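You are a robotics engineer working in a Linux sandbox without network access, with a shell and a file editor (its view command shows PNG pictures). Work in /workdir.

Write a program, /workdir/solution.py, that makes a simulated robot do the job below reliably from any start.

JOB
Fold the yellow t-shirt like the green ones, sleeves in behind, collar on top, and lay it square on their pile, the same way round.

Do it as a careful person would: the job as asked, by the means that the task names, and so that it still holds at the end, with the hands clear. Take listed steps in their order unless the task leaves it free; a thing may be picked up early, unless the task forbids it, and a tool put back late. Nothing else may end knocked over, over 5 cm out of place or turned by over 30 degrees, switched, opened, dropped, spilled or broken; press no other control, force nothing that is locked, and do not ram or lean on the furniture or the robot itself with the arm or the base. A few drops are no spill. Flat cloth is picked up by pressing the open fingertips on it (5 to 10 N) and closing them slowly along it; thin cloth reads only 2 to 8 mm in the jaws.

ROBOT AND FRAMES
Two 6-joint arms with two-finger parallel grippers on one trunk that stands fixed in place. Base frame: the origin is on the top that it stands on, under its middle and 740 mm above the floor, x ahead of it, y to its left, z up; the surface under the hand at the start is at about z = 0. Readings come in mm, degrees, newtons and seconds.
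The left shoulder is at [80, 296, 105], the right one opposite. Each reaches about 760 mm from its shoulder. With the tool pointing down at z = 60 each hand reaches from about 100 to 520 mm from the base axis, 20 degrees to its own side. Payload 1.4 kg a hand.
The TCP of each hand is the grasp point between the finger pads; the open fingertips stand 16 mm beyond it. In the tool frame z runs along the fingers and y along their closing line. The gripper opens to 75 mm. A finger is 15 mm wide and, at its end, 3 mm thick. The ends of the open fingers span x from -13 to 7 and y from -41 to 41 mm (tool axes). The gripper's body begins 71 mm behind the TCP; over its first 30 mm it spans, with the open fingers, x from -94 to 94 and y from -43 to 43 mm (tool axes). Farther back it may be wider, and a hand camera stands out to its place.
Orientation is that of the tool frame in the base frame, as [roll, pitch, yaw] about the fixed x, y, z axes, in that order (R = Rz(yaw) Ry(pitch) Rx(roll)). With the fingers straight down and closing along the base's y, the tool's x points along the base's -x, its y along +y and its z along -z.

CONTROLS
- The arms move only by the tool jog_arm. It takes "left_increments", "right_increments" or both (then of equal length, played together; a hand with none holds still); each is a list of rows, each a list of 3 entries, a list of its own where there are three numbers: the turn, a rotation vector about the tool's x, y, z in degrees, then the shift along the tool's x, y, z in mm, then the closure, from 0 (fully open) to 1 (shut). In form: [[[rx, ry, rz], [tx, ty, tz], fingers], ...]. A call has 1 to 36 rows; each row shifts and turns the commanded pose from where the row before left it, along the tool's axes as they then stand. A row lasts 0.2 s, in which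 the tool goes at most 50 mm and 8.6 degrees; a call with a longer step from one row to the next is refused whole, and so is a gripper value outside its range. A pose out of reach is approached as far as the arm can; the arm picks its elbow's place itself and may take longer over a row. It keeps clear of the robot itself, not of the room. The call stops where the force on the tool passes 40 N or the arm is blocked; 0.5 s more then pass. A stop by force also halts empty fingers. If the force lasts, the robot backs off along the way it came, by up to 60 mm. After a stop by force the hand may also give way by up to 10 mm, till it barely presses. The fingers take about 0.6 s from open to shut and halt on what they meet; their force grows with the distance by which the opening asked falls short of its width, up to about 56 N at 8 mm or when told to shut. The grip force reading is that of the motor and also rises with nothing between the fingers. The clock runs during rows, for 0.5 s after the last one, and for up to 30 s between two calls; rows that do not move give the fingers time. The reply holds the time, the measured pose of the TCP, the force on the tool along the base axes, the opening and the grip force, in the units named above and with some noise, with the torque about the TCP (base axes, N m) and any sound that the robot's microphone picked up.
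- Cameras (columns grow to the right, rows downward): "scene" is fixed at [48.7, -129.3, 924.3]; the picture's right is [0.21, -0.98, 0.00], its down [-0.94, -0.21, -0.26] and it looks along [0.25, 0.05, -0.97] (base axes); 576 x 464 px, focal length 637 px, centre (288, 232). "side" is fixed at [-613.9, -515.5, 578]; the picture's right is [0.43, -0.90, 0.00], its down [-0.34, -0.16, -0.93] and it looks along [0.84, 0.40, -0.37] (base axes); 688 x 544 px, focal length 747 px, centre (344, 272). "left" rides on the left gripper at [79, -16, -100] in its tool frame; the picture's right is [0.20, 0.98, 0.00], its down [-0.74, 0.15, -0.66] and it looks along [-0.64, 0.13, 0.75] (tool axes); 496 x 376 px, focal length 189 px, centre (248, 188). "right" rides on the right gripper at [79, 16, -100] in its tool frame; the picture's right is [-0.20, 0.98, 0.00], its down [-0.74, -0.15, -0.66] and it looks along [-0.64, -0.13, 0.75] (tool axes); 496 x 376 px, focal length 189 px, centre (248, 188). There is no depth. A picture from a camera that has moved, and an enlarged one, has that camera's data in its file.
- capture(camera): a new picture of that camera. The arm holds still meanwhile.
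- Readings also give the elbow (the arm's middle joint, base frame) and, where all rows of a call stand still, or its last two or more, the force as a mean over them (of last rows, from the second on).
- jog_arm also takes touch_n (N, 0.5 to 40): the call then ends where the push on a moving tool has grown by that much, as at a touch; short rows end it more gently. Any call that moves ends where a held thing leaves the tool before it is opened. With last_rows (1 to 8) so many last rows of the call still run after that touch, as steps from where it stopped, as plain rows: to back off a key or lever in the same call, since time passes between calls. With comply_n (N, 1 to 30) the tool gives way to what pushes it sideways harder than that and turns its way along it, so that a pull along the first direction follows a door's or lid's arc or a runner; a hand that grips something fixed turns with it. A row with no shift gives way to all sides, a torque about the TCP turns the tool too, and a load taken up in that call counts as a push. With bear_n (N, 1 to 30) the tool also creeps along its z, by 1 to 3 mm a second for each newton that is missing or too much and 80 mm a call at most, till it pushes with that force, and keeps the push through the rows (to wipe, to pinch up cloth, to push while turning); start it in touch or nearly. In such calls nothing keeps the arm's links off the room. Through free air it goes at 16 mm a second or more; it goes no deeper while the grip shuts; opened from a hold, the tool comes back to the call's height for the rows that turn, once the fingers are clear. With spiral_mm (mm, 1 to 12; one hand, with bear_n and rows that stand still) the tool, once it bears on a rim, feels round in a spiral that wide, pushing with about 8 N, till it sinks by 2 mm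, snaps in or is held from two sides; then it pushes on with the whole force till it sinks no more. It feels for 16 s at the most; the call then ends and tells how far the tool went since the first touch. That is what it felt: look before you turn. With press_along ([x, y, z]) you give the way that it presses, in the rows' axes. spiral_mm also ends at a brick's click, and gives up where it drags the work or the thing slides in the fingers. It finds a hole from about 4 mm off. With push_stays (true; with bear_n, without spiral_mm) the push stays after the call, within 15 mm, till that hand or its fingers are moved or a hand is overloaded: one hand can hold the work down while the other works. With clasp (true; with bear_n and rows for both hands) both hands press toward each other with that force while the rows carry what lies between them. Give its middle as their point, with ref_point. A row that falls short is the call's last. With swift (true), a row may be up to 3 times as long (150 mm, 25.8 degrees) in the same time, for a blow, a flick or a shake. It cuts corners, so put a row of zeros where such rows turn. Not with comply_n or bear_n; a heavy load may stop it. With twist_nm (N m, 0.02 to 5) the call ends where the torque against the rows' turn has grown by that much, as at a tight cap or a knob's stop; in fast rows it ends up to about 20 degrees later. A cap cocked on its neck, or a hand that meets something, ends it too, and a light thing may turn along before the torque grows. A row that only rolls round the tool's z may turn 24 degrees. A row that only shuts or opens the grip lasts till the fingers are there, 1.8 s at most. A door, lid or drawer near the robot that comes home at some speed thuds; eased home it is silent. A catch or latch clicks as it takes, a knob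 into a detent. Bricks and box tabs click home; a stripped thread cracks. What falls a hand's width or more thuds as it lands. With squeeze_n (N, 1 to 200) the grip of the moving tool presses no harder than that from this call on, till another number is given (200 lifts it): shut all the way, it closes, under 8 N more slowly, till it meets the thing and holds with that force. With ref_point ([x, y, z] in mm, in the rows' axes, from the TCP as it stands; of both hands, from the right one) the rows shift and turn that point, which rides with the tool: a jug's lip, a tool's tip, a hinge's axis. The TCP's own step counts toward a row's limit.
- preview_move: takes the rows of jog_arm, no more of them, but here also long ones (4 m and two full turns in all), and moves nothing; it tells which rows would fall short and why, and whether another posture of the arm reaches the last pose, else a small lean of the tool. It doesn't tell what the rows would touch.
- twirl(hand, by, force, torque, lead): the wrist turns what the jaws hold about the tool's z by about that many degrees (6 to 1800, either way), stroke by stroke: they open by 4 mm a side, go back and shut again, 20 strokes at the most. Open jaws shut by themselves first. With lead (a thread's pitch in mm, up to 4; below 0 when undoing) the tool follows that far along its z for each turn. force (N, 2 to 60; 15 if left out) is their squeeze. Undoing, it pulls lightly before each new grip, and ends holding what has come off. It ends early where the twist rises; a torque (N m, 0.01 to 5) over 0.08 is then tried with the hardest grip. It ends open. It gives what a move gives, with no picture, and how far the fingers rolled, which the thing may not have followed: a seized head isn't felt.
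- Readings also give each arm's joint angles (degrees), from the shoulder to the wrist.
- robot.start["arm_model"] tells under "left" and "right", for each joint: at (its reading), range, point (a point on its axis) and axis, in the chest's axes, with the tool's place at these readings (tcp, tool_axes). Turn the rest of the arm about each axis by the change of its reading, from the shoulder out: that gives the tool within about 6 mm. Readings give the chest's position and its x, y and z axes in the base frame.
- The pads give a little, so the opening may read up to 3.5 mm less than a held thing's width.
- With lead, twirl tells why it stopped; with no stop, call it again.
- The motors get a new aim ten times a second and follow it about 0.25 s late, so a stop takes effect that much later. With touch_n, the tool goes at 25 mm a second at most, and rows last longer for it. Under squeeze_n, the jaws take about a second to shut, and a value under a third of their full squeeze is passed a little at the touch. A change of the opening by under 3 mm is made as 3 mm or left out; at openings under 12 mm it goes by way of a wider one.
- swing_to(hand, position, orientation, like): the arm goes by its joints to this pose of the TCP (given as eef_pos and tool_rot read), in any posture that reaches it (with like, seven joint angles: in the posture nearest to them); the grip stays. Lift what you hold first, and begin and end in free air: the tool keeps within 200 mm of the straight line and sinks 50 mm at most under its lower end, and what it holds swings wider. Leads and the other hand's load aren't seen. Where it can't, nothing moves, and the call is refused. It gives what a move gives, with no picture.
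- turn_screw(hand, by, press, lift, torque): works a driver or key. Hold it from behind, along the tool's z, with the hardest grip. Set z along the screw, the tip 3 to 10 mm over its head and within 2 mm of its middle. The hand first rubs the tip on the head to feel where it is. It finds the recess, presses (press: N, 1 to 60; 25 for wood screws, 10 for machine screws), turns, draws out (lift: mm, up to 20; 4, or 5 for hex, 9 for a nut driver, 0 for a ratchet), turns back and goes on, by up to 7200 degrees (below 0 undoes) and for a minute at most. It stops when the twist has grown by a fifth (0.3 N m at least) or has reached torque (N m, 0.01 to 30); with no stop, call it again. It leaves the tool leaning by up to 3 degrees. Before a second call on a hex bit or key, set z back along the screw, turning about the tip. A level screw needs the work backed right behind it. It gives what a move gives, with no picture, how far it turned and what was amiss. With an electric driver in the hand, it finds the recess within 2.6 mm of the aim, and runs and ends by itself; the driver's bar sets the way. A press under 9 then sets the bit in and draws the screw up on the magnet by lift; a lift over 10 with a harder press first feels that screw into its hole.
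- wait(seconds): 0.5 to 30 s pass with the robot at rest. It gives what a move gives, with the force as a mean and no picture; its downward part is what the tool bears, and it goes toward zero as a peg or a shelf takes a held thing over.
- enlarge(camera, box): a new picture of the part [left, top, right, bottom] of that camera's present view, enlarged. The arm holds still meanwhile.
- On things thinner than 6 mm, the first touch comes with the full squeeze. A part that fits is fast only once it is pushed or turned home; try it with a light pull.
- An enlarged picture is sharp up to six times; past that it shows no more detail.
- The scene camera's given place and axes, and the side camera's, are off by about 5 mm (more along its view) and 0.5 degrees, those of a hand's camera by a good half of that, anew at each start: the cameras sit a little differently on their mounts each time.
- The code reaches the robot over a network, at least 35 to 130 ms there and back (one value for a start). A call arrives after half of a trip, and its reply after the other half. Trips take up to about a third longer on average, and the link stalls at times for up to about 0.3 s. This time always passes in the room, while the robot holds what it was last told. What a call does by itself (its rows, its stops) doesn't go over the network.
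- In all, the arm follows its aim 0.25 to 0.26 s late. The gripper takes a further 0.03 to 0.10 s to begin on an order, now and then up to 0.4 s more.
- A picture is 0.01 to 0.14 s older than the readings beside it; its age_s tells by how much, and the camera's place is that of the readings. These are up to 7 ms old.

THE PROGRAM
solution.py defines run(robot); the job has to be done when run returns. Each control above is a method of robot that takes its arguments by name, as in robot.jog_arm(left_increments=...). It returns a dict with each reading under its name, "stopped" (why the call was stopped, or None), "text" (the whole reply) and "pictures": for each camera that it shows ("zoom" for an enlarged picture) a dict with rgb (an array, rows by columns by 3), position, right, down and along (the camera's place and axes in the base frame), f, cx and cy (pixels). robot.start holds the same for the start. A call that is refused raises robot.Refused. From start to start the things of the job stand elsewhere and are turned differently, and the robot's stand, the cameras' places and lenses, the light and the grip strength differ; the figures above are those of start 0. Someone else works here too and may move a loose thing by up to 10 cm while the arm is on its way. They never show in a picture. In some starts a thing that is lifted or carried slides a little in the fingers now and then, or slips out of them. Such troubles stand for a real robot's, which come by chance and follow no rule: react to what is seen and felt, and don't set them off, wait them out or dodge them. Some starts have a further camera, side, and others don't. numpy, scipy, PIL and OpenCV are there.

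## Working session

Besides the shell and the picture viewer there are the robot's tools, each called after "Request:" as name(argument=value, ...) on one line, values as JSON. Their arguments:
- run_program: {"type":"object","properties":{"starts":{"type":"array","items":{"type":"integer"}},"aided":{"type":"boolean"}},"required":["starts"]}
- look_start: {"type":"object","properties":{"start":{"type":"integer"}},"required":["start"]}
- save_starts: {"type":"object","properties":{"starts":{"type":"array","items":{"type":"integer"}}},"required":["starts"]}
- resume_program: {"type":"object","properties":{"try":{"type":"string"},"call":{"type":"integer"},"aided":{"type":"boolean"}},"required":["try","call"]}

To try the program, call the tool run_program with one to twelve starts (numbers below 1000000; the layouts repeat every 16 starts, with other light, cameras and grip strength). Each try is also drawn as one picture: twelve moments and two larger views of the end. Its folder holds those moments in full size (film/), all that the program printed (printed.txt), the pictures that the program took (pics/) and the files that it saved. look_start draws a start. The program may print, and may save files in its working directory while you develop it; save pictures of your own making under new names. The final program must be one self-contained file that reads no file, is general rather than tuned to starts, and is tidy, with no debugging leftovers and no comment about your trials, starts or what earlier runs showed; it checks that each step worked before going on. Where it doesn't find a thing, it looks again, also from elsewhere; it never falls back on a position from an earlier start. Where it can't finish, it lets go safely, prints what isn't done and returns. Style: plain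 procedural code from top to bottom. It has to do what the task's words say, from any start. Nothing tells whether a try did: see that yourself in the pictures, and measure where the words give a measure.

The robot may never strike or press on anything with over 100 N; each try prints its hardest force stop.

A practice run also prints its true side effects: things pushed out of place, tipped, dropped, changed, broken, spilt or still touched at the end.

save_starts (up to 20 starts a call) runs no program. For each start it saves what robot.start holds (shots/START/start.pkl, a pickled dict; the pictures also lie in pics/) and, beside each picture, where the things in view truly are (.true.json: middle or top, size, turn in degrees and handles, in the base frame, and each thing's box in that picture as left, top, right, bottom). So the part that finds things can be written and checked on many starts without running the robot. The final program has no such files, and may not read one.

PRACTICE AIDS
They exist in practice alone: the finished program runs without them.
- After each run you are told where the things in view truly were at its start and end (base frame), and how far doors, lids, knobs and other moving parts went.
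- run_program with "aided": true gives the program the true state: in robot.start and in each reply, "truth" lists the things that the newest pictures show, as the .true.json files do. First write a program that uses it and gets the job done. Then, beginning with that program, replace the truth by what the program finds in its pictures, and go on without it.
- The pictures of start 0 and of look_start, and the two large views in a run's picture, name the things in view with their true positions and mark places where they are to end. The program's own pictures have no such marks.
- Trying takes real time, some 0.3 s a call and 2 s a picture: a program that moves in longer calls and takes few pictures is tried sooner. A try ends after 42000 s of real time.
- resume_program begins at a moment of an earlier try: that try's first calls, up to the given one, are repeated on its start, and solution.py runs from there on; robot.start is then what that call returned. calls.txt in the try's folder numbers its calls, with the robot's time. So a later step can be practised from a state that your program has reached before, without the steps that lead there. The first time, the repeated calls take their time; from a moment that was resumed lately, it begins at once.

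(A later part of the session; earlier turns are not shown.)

View /workdir/v/a.png

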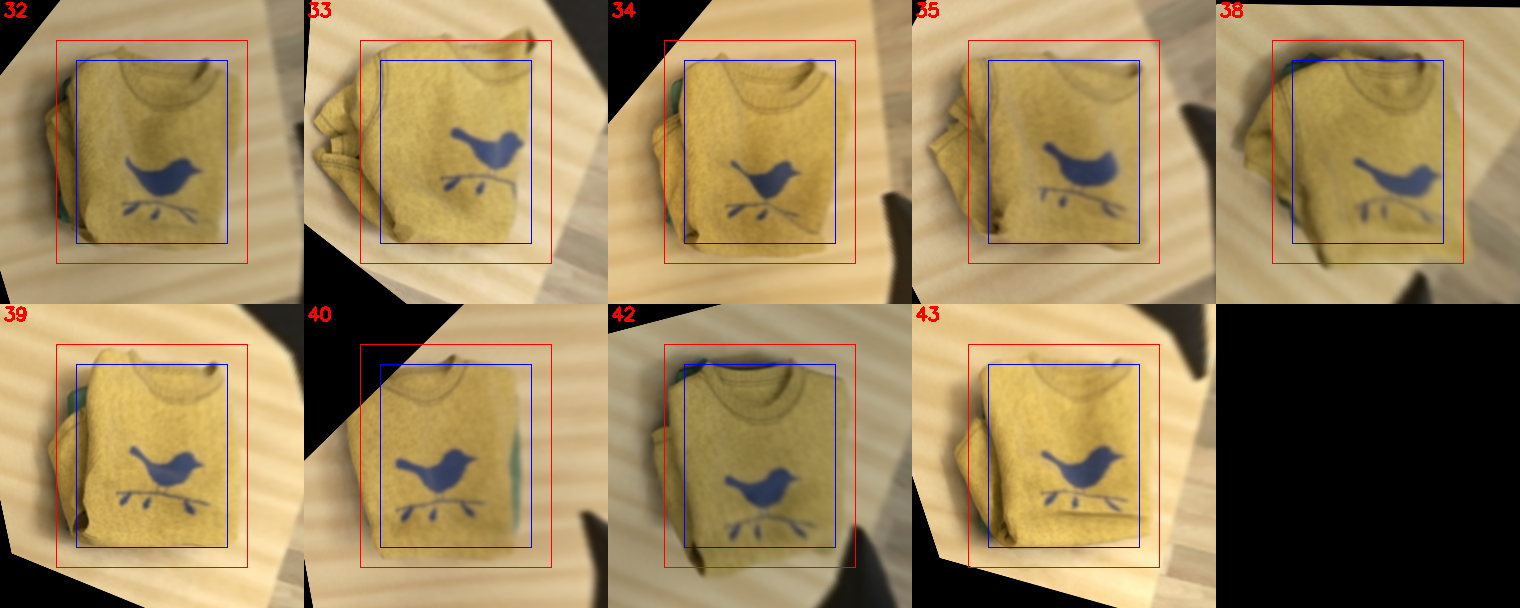

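```bash
cd /workdir && ls && wc -l parts/*.py && cat parts/00*.py parts/05_dev.py parts/10_arm.py parts/20_hands.py
```

```text
L.py
b.sh
bv.py
ed.py
exp.py
exp_016.py
exp_side.py
fv.py
kin.py
mock.py
motion.py
parts
parts_017
parts_018
parts_old
pics
pv.py
runs
s1.py
s2.py
s3.py
shots
solution.py
start0
sv.py
sv2.py
t.py
t2.py
util.py
v
   36 parts/05_dev.py
  258 parts/10_arm.py
  236 parts/20_hands.py
  175 parts/30_sight.py
   92 parts/40_pile.py
  197 parts/50_spread.py
  142 parts/60_fold.py
  168 parts/70_stack.py
   51 parts/80_job.py
 1355 total
CAP = 200.0
import numpy as np; np.set_printoptions(suppress=True, linewidth=250)
def log(*a):
    with open("log.txt", "a") as f:
        print(*a, file=f)


def check_paths(paths):
    if last["time"] > CAP and not room.get("capped"):
        room["capped"] = True
        raise Unfinished("time cap")
    for h, p in paths.items():
        s = slack(h, p)
        if s.min() < -2.5: log("REACH", h, s.min().round(1), p[s.argmin()].round())
    both = [paths.get(h, aim[h][None]) for h in SIDE]
    n = max(len(b) for b in both)
    g = arms_apart(*[b[np.minimum(np.arange(n), len(b) - 1)] for b in both])
    if g.min() < 22: log("ARMS", g.min().round(), g.argmin(), n, [b[min(g.argmin(), len(b) - 1), :6].round().astype(int).tolist() for b in both])


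def show(tag="", hands=("left", "right")):
    log(tag, last["time"], *[f"{h[0]} {measured(h)[:6].round().astype(int).tolist()} e{(measured(h)-aim[h])[:3].round().astype(int).tolist()} gap {last[h+'_finger_gap']}".replace(", ", ",") for h in hands])


def told(r):
    for t in r.get("truth", []):
        if "yellow" in t["name"]:
            log("   truth", str([t["own_corners"], t["neck"], t["lies_open"], t["top_z"], t["corners"]]).replace(".0", "").replace(" ", ""))
        elif "green" in t["name"] and t["centre"][2] > 20 and room.get("green") != t["centre"]:
            room["green"] = t["centre"]; log("   green", t["centre"], t["yaw"])


def boxed(b):
    log("BOX", last["time"], b["middle"].round(), round(heading(b["axis"])), b["size"].round(), round(b["fill"], 2), round(b["out"]))


import cv2
import numpy as np
from scipy import interpolate, ndimage, optimize, spatial
from scipy.spatial.transform import Rotation as Rot

# ---------------------------------------------------------------- the arms
# A hand's pose is [x, y, z, tilt, lean, spin, closure]: the fingertips stand at x, y, z; the fingers
# tilt from straight down away from the arm's base, lean sideways, and spin about themselves.

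SIDE = {"left": 1.0, "right": -1.0}
OTHER = {"left": "right", "right": "left"}
DOWN = np.diag([-1.0, 1.0, -1.0])
UPPER_ARM, FOREARM, FOREARM_BEND = 264.0, 252.2, 13.76
WRIST, HAND, HAND_OFFSET = 74.0, 165.7, 44.5
FINGERTIPS = np.array([-3.0, 0.0, 16.0])
JOINT_LOW = np.array([-135.0, -83.0, 7.0, -84.0, 8.0, -113.0])
JOINT_HIGH = np.array([135.0, 113.0, 169.0, 84.0, 172.0, 113.0])
MAST = np.array([[0.0, 0.0, 0.0], [0.0, 0.0, 70.0], [-200.0, 0.0, 750.0]])
UP = np.array([0.0, 0.0, 1.0])

room = {"wall": (np.array([0.70, 0.714, 0.0]), 541.0)}
aim = {}
last = {}


class Unfinished(Exception):
    """The job cannot go on; the message tells why."""


def unit(v):
    return np.asarray(v, float) / max(np.linalg.norm(v), 1e-9)


def heading(v):
    return np.degrees(np.arctan2(v[1], v[0]))


def toward(degrees):
    return np.array([np.cos(np.radians(degrees)), np.sin(np.radians(degrees))])


def left_of(v):
    return np.array([-v[1], v[0]])


def wrap(degrees):
    return (degrees + 180.0) % 360.0 - 180.0


def foot(hand):
    return np.array([60.0, 300.0 * SIDE[hand], 0.0])


def reach(hand, p):
    return np.linalg.norm(p[:2] - foot(hand)[:2])


def facing(hand, p):
    p = np.asarray(p, float)
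    return np.degrees(np.arctan2(p[..., 1] - foot(hand)[1], p[..., 0] - foot(hand)[0]))


def axes_of(hand, poses):
    """Tool axes (n, 3, 3) of poses (n, 7)."""
    poses = np.atleast_2d(poses)
    wrist = Rot.from_euler("YXZ", poses[:, 3:6] * [-1, 1, -1], degrees=True)
    return (Rot.from_euler("z", facing(hand, poses)[:, None], degrees=True) * wrist).as_matrix() @ DOWN


def pose_of(hand, p, axes, closure):
    """The pose with the fingertips at p and these tool axes; or one pose for each of many axes."""
    turned = Rot.from_euler("z", -facing(hand, p), degrees=True) * Rot.from_matrix(axes @ DOWN)
    poses = np.zeros(np.shape(axes)[:-2] + (7,))
    poses[..., :3], poses[..., 3:6], poses[..., 6] = p, turned.as_euler("YXZ", degrees=True) * [-1, 1, -1], closure
    return poses


def posture(hand, poses):
    """Joint angles and the places of the arm's parts for poses (n, 7)."""
    poses = np.atleast_2d(poses)
    R = axes_of(hand, poses)
    p = poses[:, :3] - R @ FINGERTIPS
    x, z = R[:, :, 0], R[:, :, 2]
    root = foot(hand) + 105.0 * UP
    w = p - HAND_OFFSET * x - HAND * z - root
    yaw = np.arctan2(w[:, 1], w[:, 0])
    out = np.stack([np.cos(yaw), np.sin(yaw), 0 * yaw], 1)
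    pitch = np.arctan2((z * out).sum(1), z[:, 2]) % (2 * np.pi)
    r = (w * out).sum(1) - 20.0 - WRIST * np.sin(pitch)
    h = w[:, 2] - WRIST * np.cos(pitch)
    cosine = (r * r + h * h - UPPER_ARM ** 2 - FOREARM ** 2) / (2 * UPPER_ARM * FOREARM)
    bend = np.arccos(np.clip(cosine, -1, 1))
    shoulder = np.arctan2(r, h) - np.arctan2(FOREARM * np.sin(bend), UPPER_ARM + FOREARM * np.cos(bend))
    elbow = bend + np.radians(FOREARM_BEND)
    x0 = np.cos(pitch)[:, None] * out - np.sin(pitch)[:, None] * UP
    roll = np.arctan2((x * np.cross(z, x0)).sum(1), (x * x0).sum(1))
    swing = np.arccos(np.clip((z * np.cross(UP, out)).sum(1), -1, 1))
    angles = np.degrees(np.stack([yaw, shoulder, elbow, pitch - shoulder - elbow, swing, roll], 1))
    parts = {
        "shoulder": root + 20.0 * out,
        "elbow": root + (20.0 + UPPER_ARM * np.sin(shoulder))[:, None] * out + UPPER_ARM * np.cos(shoulder)[:, None] * UP,
        "wrist": root + (20.0 + r)[:, None] * out + h[:, None] * UP,
        "cuff": root + w,
        "body": p + R @ np.array([-44.0, 0.0, -90.0]),
        "camera": p + R @ np.array([79.0, -16.0 * SIDE[hand], -100.0]),
        "motor": root + w - 50.0 * x0,
        "tip": poses[:, :3],
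    }
    return angles, 200.0 * (np.interp(poses[:, 2], [60.0, 160.0], [0.80, 0.95]) - cosine), parts


def segment_distance(p, a, b):
    d = b - a
    s = np.clip(((p - a) * d).sum(-1) / (d * d).sum(-1), 0, 1)
    return np.linalg.norm(p - a - s[..., None] * d, axis=-1)


def slack(hand, poses):
    """How far poses stay inside the joints' ranges and clear of robot and room; below 0 they don't."""
    angles, stretch, parts = posture(hand, poses)
    normal, wall = room["wall"]
    gaps = [segment_distance(parts["camera"], parts["shoulder"], parts["elbow"]) - 62.0,
            np.linalg.norm(parts["camera"] - parts["shoulder"], axis=1) - 85.0,
            parts["camera"][:, 2] - 32.0, parts["body"][:, 2] - 48.0]
    for name, radius in (("tip", 22.0), ("camera", 28.0), ("body", 62.0), ("cuff", 50.0), ("motor", 45.0), ("wrist", 55.0)):
        at = parts[name]
        gaps += [wall - 10.0 - radius - at @ normal,
                 segment_distance(at, foot(hand), foot(hand) + 105.0 * UP) - 45.0 - radius,
                 segment_distance(at, MAST[0], MAST[1]) - 55.0 - radius,
                 segment_distance(at, MAST[1], MAST[2]) - 28.0 - radius]
    in_range = np.minimum(angles - JOINT_LOW, JOINT_HIGH - angles).min(1)
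    return np.minimum(np.minimum(in_range, stretch), np.min(gaps, axis=0) / 2.0)


def arm_balls(hand, poses):
    """The arm as a chain of balls: middles (n, m, 3) and radii (m)."""
    parts = posture(hand, poses)[2]
    balls = [(parts["camera"], 26.0), (parts["body"], 60.0), (parts["cuff"], 48.0), (parts["motor"], 42.0), (parts["tip"], 14.0),
             (0.5 * (parts["tip"] + parts["body"]), 38.0)]
    for a, b in (("shoulder", "elbow"), ("elbow", "wrist")):
        balls += [(parts[a] + s * (parts[b] - parts[a]) + 20.0 * UP, 48.0) for s in (0.25, 0.5, 0.75, 1.0)]
    return np.stack([b[0] for b in balls], 1), np.array([b[1] for b in balls])


def arms_apart(left, right):
    """The gap between the two arms for paired poses."""
    a, ra = arm_balls("left", left)
    b, rb = arm_balls("right", right)
    return (np.linalg.norm(a[:, :, None] - b[:, None], axis=3) - ra[:, None] - rb).min((1, 2))


def within_reach(hand, poses):
    """The poses, each with its tilt changed as little as the arm needs."""
    poses = np.array(np.atleast_2d(poses), float)
    changes = np.array(sorted(np.arange(-60.0, 121.0, 3.0), key=abs))
    tried = np.repeat(poses[:, None], len(changes), 1)
    tried[:, :, 3] += changes
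    room_left = slack(hand, tried.reshape(-1, 7)).reshape(len(poses), -1)
    return tried[np.arange(len(poses)), np.argmax(np.minimum(room_left, 0.0), axis=1)]


def plan_paths(routes, speed):
    """One pose a row for each hand, through its waypoints; the hands pass their waypoints together."""
    count = max(len(r) for r in routes.values())
    points = {h: np.array([aim[h]] + [r[min(i, len(r) - 1)] for i in range(count)], float)
              for h, r in routes.items()}
    spans = np.max([np.abs(np.diff(w, axis=0) * [1, 1, 1, 3, 3, 3, 60]).max(1) for w in points.values()], axis=0)
    marks = np.concatenate([[0.0]] + [i + np.linspace(0, 1, int(s / 12.0) + 2)[1:] for i, s in enumerate(spans)])
    fine, cost = {}, np.full(len(marks) - 1, 1e-4)
    for hand, w in points.items():
        path = within_reach(hand, np.stack([np.interp(marks, np.arange(count + 1), c) for c in w.T], 1))
        path[1:-1, 3] = ndimage.uniform_filter1d(path[:, 3], 3, mode="nearest")[1:-1]
        path[0] = w[0]
        R = Rot.from_matrix(axes_of(hand, path))
        turn = np.degrees((R[:-1].inv() * R[1:]).magnitude())
        shift = np.linalg.norm(np.diff(path[:, :3] - R.apply(FINGERTIPS), axis=0), axis=1)
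        cost = np.max([cost, shift / (0.2 * speed), turn / (8.0 if speed <= 245 else 16.0), np.abs(np.diff(path[:, 6])) / 0.34], axis=0)
        fine[hand] = path
    clock = np.concatenate([[0.0], np.cumsum(cost)])
    ticks = np.linspace(0, clock[-1], int(np.ceil(clock[-1] - 1e-6)) + 1)[1:]
    return {h: np.stack([np.interp(ticks, clock, c) for c in path.T], 1) for h, path in fine.items()}


def measured(hand):
    axes = Rot.from_euler("xyz", last[hand + "_tool_rot"], degrees=True).as_matrix()
    gap = last[hand + "_finger_gap"]
    closure = 1.0 if gap < 12.0 else opening(gap)
    return pose_of(hand, np.array(last[hand + "_eef_pos"], float) + axes @ FINGERTIPS, axes, closure)


def anchor(robot, hand):
    """Makes the commanded pose known again: the hand is sent to where it stands."""
    aim[hand] = measured(hand)
    try:
        last.update(robot.swing_to(hand=hand, position=last[hand + "_eef_pos"], orientation=last[hand + "_tool_rot"]))
    except robot.Refused as e:
        log("ANCHOR", e)  # DEV
        pass


def rows_of(hand, path):
    """The rows that take a hand from where it is aimed through a path's poses."""
    poses = np.vstack([aim[hand], path])
    R = Rot.from_matrix(axes_of(hand, poses))
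    turns = (R[:-1].inv() * R[1:]).as_rotvec(degrees=True)
    shifts = R[:-1].inv().apply(np.diff(poses[:, :3] - R.apply(FINGERTIPS), axis=0))
    return [[t.tolist(), s.tolist(), float(np.clip(c, 0, 1))] for t, s, c in zip(turns, shifts, poses[1:, 6])]


def can_follow(robot, routes):
    """Whether the robot says that the hands would get through these routes."""
    paths = plan_paths(routes, 240.0)
    rows = {h + "_increments": rows_of(h, p[np.unique(np.linspace(0, len(p) - 1, 30).astype(int))]) for h, p in paths.items()}
    try:
        reply = robot.preview_move(**rows)
    except robot.Refused as e:
        log("PREVIEW REFUSED", e)  # DEV
        return True
    log("  preview", [(k, str(v)[:100]) for k, v in reply.items() if "fall short" in k])  # DEV
    return not any("would fall short" in key for key in reply)


def play(robot, paths):
    """Sends the hands along paths of one pose a row. False if the robot stopped short."""
    count = max(len(p) for p in paths.values())
    paths = {h: np.asarray(p)[np.minimum(np.arange(count), len(p) - 1)] for h, p in paths.items()}
    for first in range(0, count, 36):
        rows = {hand + "_increments": rows_of(hand, path[first:first + 36]) for hand, path in paths.items()}
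        swift = any(np.linalg.norm(turn) > 8.55 or np.linalg.norm(shift) > 49.5 for some in rows.values() for turn, shift, _ in some)
        reply = robot.jog_arm(**rows, **({"swift": True} if swift else {}))
        last.update(reply)
        for hand, path in paths.items():
            aim[hand] = np.array(path[first:first + 36][-1])
        if reply["stopped"] or any("out of reach" in key for key in reply):
            log("STOP", reply["stopped"], [str(v)[:90] for k, v in reply.items() if "out of reach" in k], [(measured(h)[:3].round().tolist(), last[h + "_force"]) for h in paths])  # DEV
            for hand in paths:
                anchor(robot, hand)
            return False
    return True


def move(robot, routes, speed=240.0, rest=0):
    paths = plan_paths(routes, speed)
    check_paths(paths)  # DEV
    return play(robot, {h: np.vstack([p] + [p[-1:]] * rest) for h, p in paths.items()})


def changed(pose, xy=None, z=None, tilt=None, lean=None, spin=None, closure=None):
    """A copy of a pose with some of its values replaced."""
    pose = np.array(pose, float)
    for where, value in ((slice(0, 2), xy), (2, z), (3, tilt), (4, lean), (5, spin), (6, closure)):
        if value is not None:
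            pose[where] = value
    return pose


def opening(mm):
    return 1.0 - mm / 75.0


# ---------------------------------------------------------------- handling cloth

ELBOW_ROOM = 36.0


def parked(hand):
    """A pose that leaves the table free for the scene camera."""
    return np.array([*{"left": (60.0, 480.0), "right": (130.0, -510.0)}[hand], 110.0, 0.0, 0.0, 0.0, opening(40)])


def ready(hand):
    """The pose by way of which a hand leaves its parking place and returns to it."""
    return changed(parked(hand), xy=foot(hand)[:2] + [190.0, -20.0 * SIDE[hand]], z=130.0)


def grip_choices(hand, xy, closing, leeway=0.0, z=0.0, roll=0.0):
    """Poses that pinch at a point along a heading, as (cost, pose), best first."""
    ways = np.array([(closing + half + turn, tilt, lean + (roll if half else -roll), abs(turn), abs(lean))
                     for half in (0.0, 180.0) for turn in np.arange(-leeway, leeway + 1.0, 15.0)
                     for tilt in np.arange(-60.0, 61.0, 5.0) for lean in (0.0, -10.0, 10.0, -20.0, 20.0)])
    axes = Rot.from_euler("ZYX", np.stack([ways[:, 0] - 90.0, -ways[:, 1], ways[:, 2]], 1), degrees=True).as_matrix() @ DOWN
    poses = pose_of(hand, np.array([xy[0], xy[1], z]), axes, 0.0)
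    out = 10.0 * unit(xy - foot(hand)[:2])
    fits = np.min([slack(hand, poses + [*step, 0, 0, 0, 0]) for step in ((0, 0, 0), (*out, 30), (*-out, 30))], axis=0) >= 0
    radial = np.abs(np.sin(np.radians(poses[:, 5]))) * max(reach(hand, xy) - 380.0, 0.0)
    cost = np.abs(ways[:, 1]) + 4.0 * ways[:, 4] + 0.35 * ways[:, 3] + 0.04 * np.abs(poses[:, 5]) + 0.4 * radial
    return [(cost[i], poses[i]) for i in np.argsort(cost) if fits[i]]


def holds(hand):
    return 0.8 < last[hand + "_finger_gap"] < 25.0 and aim[hand][6] > 0.99


def route_to(hand, pose, clear):
    """Waypoints through free air to a pose."""
    route = [changed(aim[hand], z=max(aim[hand][2], clear))]
    if SIDE[hand] * (aim[hand][1] - foot(hand)[1]) > 60.0 and aim[hand][0] < 200.0:
        route.append(changed(ready(hand), spin=0.4 * pose[5], closure=pose[6]))
    return route + [changed(pose, z=max(pose[2], clear)), pose]


def give_of(hand, xy):
    """How far beyond the fingertips the soft arm has to be sent to press with about 7 N."""
    return 13.0 + 0.04 * max(reach(hand, xy) - 240.0, 0.0)


def droop_of(hand, xy):
    """How much lower than they read the fingertips of a far stretched arm may stand."""
    return 0.12 * max(reach(hand, xy) - 430.0, 0.0)


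def closing_line(hand, pose, way):
    """The level direction in which the fingers close, the one of its two senses that lies nearer to way."""
    line = unit(axes_of(hand, pose)[0, :2, 1])
    return line if line @ way > 0 else -line


def pinch(robot, grips, inward, depth=0.0, gap=36.0, clear=75.0, press=True):
    """Presses the open fingertips on the cloth and closes them. grips: hand -> pose; inward: hand -> way into the cloth.

    With a depth a hand takes an edge: its camera sets one finger about so far inside that edge,
    and the hand moves as it closes, so that this finger stands still.
    Returns the holds: for each hand its pose and how far inside the edge it has closed."""
    lines = {h: closing_line(h, g, inward[h]) for h, g in grips.items()}
    slides = {h: (0.5 * gap if depth else 8.0) * line for h, line in lines.items()}
    starts = {h: changed(g, g[:2] - slides[h], closure=opening(gap)) for h, g in grips.items()}
    hovers = {h: changed(s, z=s[2] + 20.0 + droop_of(h, s)) for h, s in starts.items()}
    routes = {h: route_to(h, hover, starts[h][2] + clear) for h, hover in hovers.items()}
    longest = max(len(r) for r in routes.values())
    if not move(robot, {h: r[:1] * (longest - len(r)) + r for h, r in routes.items()}, speed=300.0):
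        return {}
    show("  hover", grips)  # DEV
    lows = {h: changed(s, s[:2] - 0.5 * np.clip(measured(h)[:2] - s[:2], -12.0, 12.0),
                       s[2] + (7.0 - 0.8 * give_of(h, s) + 0.5 * droop_of(h, s) if press else 0.0)) for h, s in starts.items()}
    play(robot, {h: np.array([0.5 * (hovers[h] + low), low, low]) for h, low in lows.items()})
    depths, astray = dict.fromkeys(grips, depth), list(grips) if depth else []
    for moves_left in (2, 1, 0):
        paths = {}
        for hand in astray:
            inside = edge_under(robot.capture(camera=hand)["pictures"][hand], measured(hand)[:3], lines[hand])
            depths[hand] = depth if inside is None else inside + 0.5 * gap
            log("  edge", hand, inside, measured(hand)[:3].round())  # DEV
            if abs(depth - depths[hand]) > 7.0 and moves_left:
                top = max(hovers[hand][2], measured(hand)[2] + 16.0)
                lifted = changed(lows[hand], z=top)
                lows[hand] = changed(lows[hand], lows[hand][:2] + np.clip(depth - depths[hand], -25.0, 25.0) * lines[hand])
                over = changed(lows[hand], z=top)
                paths[hand] = np.array([lifted, lifted, over, 0.5 * (over + lows[hand]), lows[hand], lows[hand]])
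        astray = list(paths)
        if paths:
            play(robot, paths)
    held, paths = {}, {}
    for hand, grip in grips.items():
        at, slide = measured(hand), slides[hand]
        held[hand] = changed(grip, at[:2] + slide, at[2], closure=1.0), np.clip(depths[hand], depth - 10.0, depth + 10.0)
        deeper = max(aim[hand][2] - at[2] + give_of(hand, at), 3.0) if press else 0.0
        pressed = changed(aim[hand], aim[hand][:2] - 0.7 * deeper * unit(at[:2] - foot(hand)[:2]), aim[hand][2] - deeper)
        paths[hand] = pressed, changed(pressed, pressed[:2] + slide, pressed[2] - 2.0, closure=1.0)
    for _ in range(3):
        pressed = {h: changed(p[0], closure=aim[h][6]) for h, p in paths.items()}
        if play(robot, {h: np.vstack([0.5 * (aim[h] + pressed[h]), np.linspace(pressed[h], p[1], 6), p[1]]) for h, p in paths.items()}):
            break
    show("  pinch", grips)  # DEV
    return held


def take_hold(robot, grips, inward, depth=0.0, gap=36.0):
    """Pinches, and again farther in with a hand that stays empty. Returns the holds, or None."""
    if grips is None:
        log("NO GRIP")  # DEV
        return None
    held = {}
    for extra in (0.0, 8.0):
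        empty = {h: changed(g, g[:2] + extra * inward[h]) for h, g in grips.items() if not holds(h)}
        if extra:
            move(robot, {h: [changed(aim[h], z=grips[h][2] + 50.0, closure=opening(30.0))] for h in empty})
        held.update(pinch(robot, empty, inward, depth and depth + extra, gap + extra, 50.0 if extra else 75.0))
        if all(holds(hand) for hand in grips):
            return held
    let_go(robot)
    return None


def carry(robot, routes, speed, rest=0):
    """Moves hands that hold cloth. If one loses it or is stopped, both set it down and the answer is False."""
    if move(robot, routes, speed, rest) and all(holds(hand) for hand in routes):
        return True
    let_go(robot)
    return False


def held_at(hand, xy, z):
    """The pose of a hand that holds cloth at a point, as upright as it can."""
    return changed(aim[hand], xy, z, tilt=min(aim[hand][3], 20.0), lean=0.0)


def is_parked(hand):
    return np.linalg.norm(aim[hand][:3] - parked(hand)[:3]) < 1.0


def park(robot, leads):
    """Sends hands to their parking places by way of leads (hand -> waypoints); one by one if they are stopped."""
    routes = {h: lead + [ready(h), parked(h)] for h, lead in leads.items() if not is_parked(h)}
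    if not routes or move(robot, routes, speed=300.0):
        return
    for hand in 2 * list(routes):
        clear = changed(aim[hand], aim[hand][:2] + 0.25 * (ready(hand)[:2] - aim[hand][:2]), max(aim[hand][2], 100.0) + 20.0)
        if is_parked(hand) or move(robot, {hand: [clear, ready(hand), parked(hand)]}):
            continue
        axes = axes_of(hand, ready(hand))[0]
        try:
            last.update(robot.swing_to(hand=hand, position=(ready(hand)[:3] - axes @ FINGERTIPS).tolist(),
                                       orientation=Rot.from_matrix(axes).as_euler("xyz", degrees=True).tolist()))
            aim[hand] = changed(ready(hand), closure=aim[hand][6])
        except robot.Refused:
            continue


def let_go(robot, away=None, gap=24.0, hands=tuple(SIDE), stay=False):
    """Lowers what the hands hold, opens them, strokes the cloth out along away (hand -> step) and parks them."""
    shut = [hand for hand in hands if aim[hand][6] > 0.9]
    high = [hand for hand in shut if holds(hand) and aim[hand][2] > 90.0]
    if high:
        move(robot, {h: [changed(aim[h], z=70.0)] for h in high})
    if shut:
        play(robot, {h: np.array([changed(aim[h], z=aim[h][2] + k, closure=opening(gap)) for k in (0.6, 1.2, 1.8)]) for h in shut})
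    leads = {h: 2 * [changed(aim[h], z=max(aim[h][2], 110.0))] for h in hands}
    for hand in shut:
        off = aim[hand][:2] + (away[hand] if away else 0.0)
        leads[hand] = [changed(aim[hand], off, aim[hand][2] + 25.0, closure=opening(gap)),
                       changed(aim[hand], off + 30.0 * unit(ready(hand)[:2] - off), aim[hand][2] + 80.0, closure=opening(gap))]
    if stay:
        move(robot, leads, speed=300.0)
    else:
        park(robot, leads)


def carried(hand, grip, xy, z, upright=1.0, turn=0.0):
    """The pose of a hand that has carried its hold elsewhere, turned it, and come so much of the way upright."""
    spin = grip[5] + wrap(facing(hand, xy) - facing(hand, grip)) - turn
    return changed(grip, xy, z, (1.0 - upright) * grip[3], (1.0 - upright) * grip[4], spin, 1.0)


def grips_for(wishes, z=0.0):
    """The best poses to pinch with, or None. wishes: hand -> (point, closing heading, leeway, point to go on to)."""
    choices = {}
    for hand, (xy, closing, leeway, to) in wishes.items():
        found = grip_choices(hand, np.asarray(xy, float), closing, leeway, z)[:200]
        if found and to is not None:
            ends = within_reach(hand, [carried(hand, grip, to, z + 20.0) for _, grip in found])
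            found = [choice for choice, room_left in zip(found, slack(hand, ends)) if room_left >= 0]
        if not found:
            return None
        choices[hand] = found[:100]
    if len(choices) == 1:
        return {hand: found[0][1] for hand, found in choices.items()}
    pairs = sorted(((a + b, left, right) for a, left in choices["left"] for b, right in choices["right"]), key=lambda p: p[0])
    clear = arms_apart(np.array([p[1] for p in pairs]), np.array([p[2] for p in pairs])) >= ELBOW_ROOM
    return dict(zip(SIDE, pairs[np.argmax(clear)][1:])) if clear.any() else None


def leaned_apart(routes, gap=ELBOW_ROOM):
    """Routes of both hands, with the hands leaned and spun as little as it takes to keep the arms a gap apart."""
    leans, spins = np.array([(lean, spin) for lean in np.arange(0.0, 41.0, 5.0) for spin in (0.0, -15.0, 15.0)]).T
    i, j = np.indices((len(leans), len(leans))).reshape(2, -1)
    cost = leans[i] ** 2 + leans[j] ** 2 + 2.0 * (spins[i] ** 2 + spins[j] ** 2)
    result = {hand: [] for hand in SIDE}
    for poses in zip(routes["left"], routes["right"]):
        hinge = np.array([*left_of(unit(poses[0][:2] - poses[1][:2])), 0.0])
        tried = []
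        for hand, pose in zip(SIDE, poses):
            turns = Rot.from_rotvec(np.outer(leans, SIDE[hand] * hinge), degrees=True) * Rot.from_rotvec(np.outer(spins, UP), degrees=True)
            tried.append(within_reach(hand, pose_of(hand, pose[:3], turns.as_matrix() @ axes_of(hand, pose)[0], pose[6])))
        fits = np.minimum(slack("left", tried[0]), 0.0)[i] + np.minimum(slack("right", tried[1]), 0.0)[j]
        best = np.argmax(300.0 * (np.minimum(arms_apart(tried[0][i], tried[1][j]), gap) + 3.0 * fits) - cost)
        result["left"].append(tried[0][i[best]])
        result["right"].append(tried[1][j[best]])
    return result


def tipped(hand, pose, way, degrees):
    """The pose with the hand's body leaned toward a level direction."""
    turn = Rot.from_rotvec(degrees * np.array([*left_of(unit(way)), 0.0]), degrees=True)
    return pose_of(hand, pose[:3], turn.as_matrix() @ axes_of(hand, pose)[0], pose[6])


def arc(hand, hold, step, end, rise, tip):
    """Waypoints that carry a held edge over by a step; the hand ends higher by end and leaned that way by tip."""
    lift = 0.5 * give_of(hand, hold)
    route = [changed(hold, z=hold[2] + lift)]
    for s in np.linspace(0.0, 1.0, 7)[1:]:
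        z = hold[2] + lift + (end - lift) * s + rise * np.linalg.norm(step) * np.sin(np.pi * s)
        route.append(tipped(hand, carried(hand, hold, hold[:2] + (0.5 - 0.5 * np.cos(np.pi * s)) * step, z, s), step, tip * s))
    return routecat: 'parts/00*.py': No such file or directory
```

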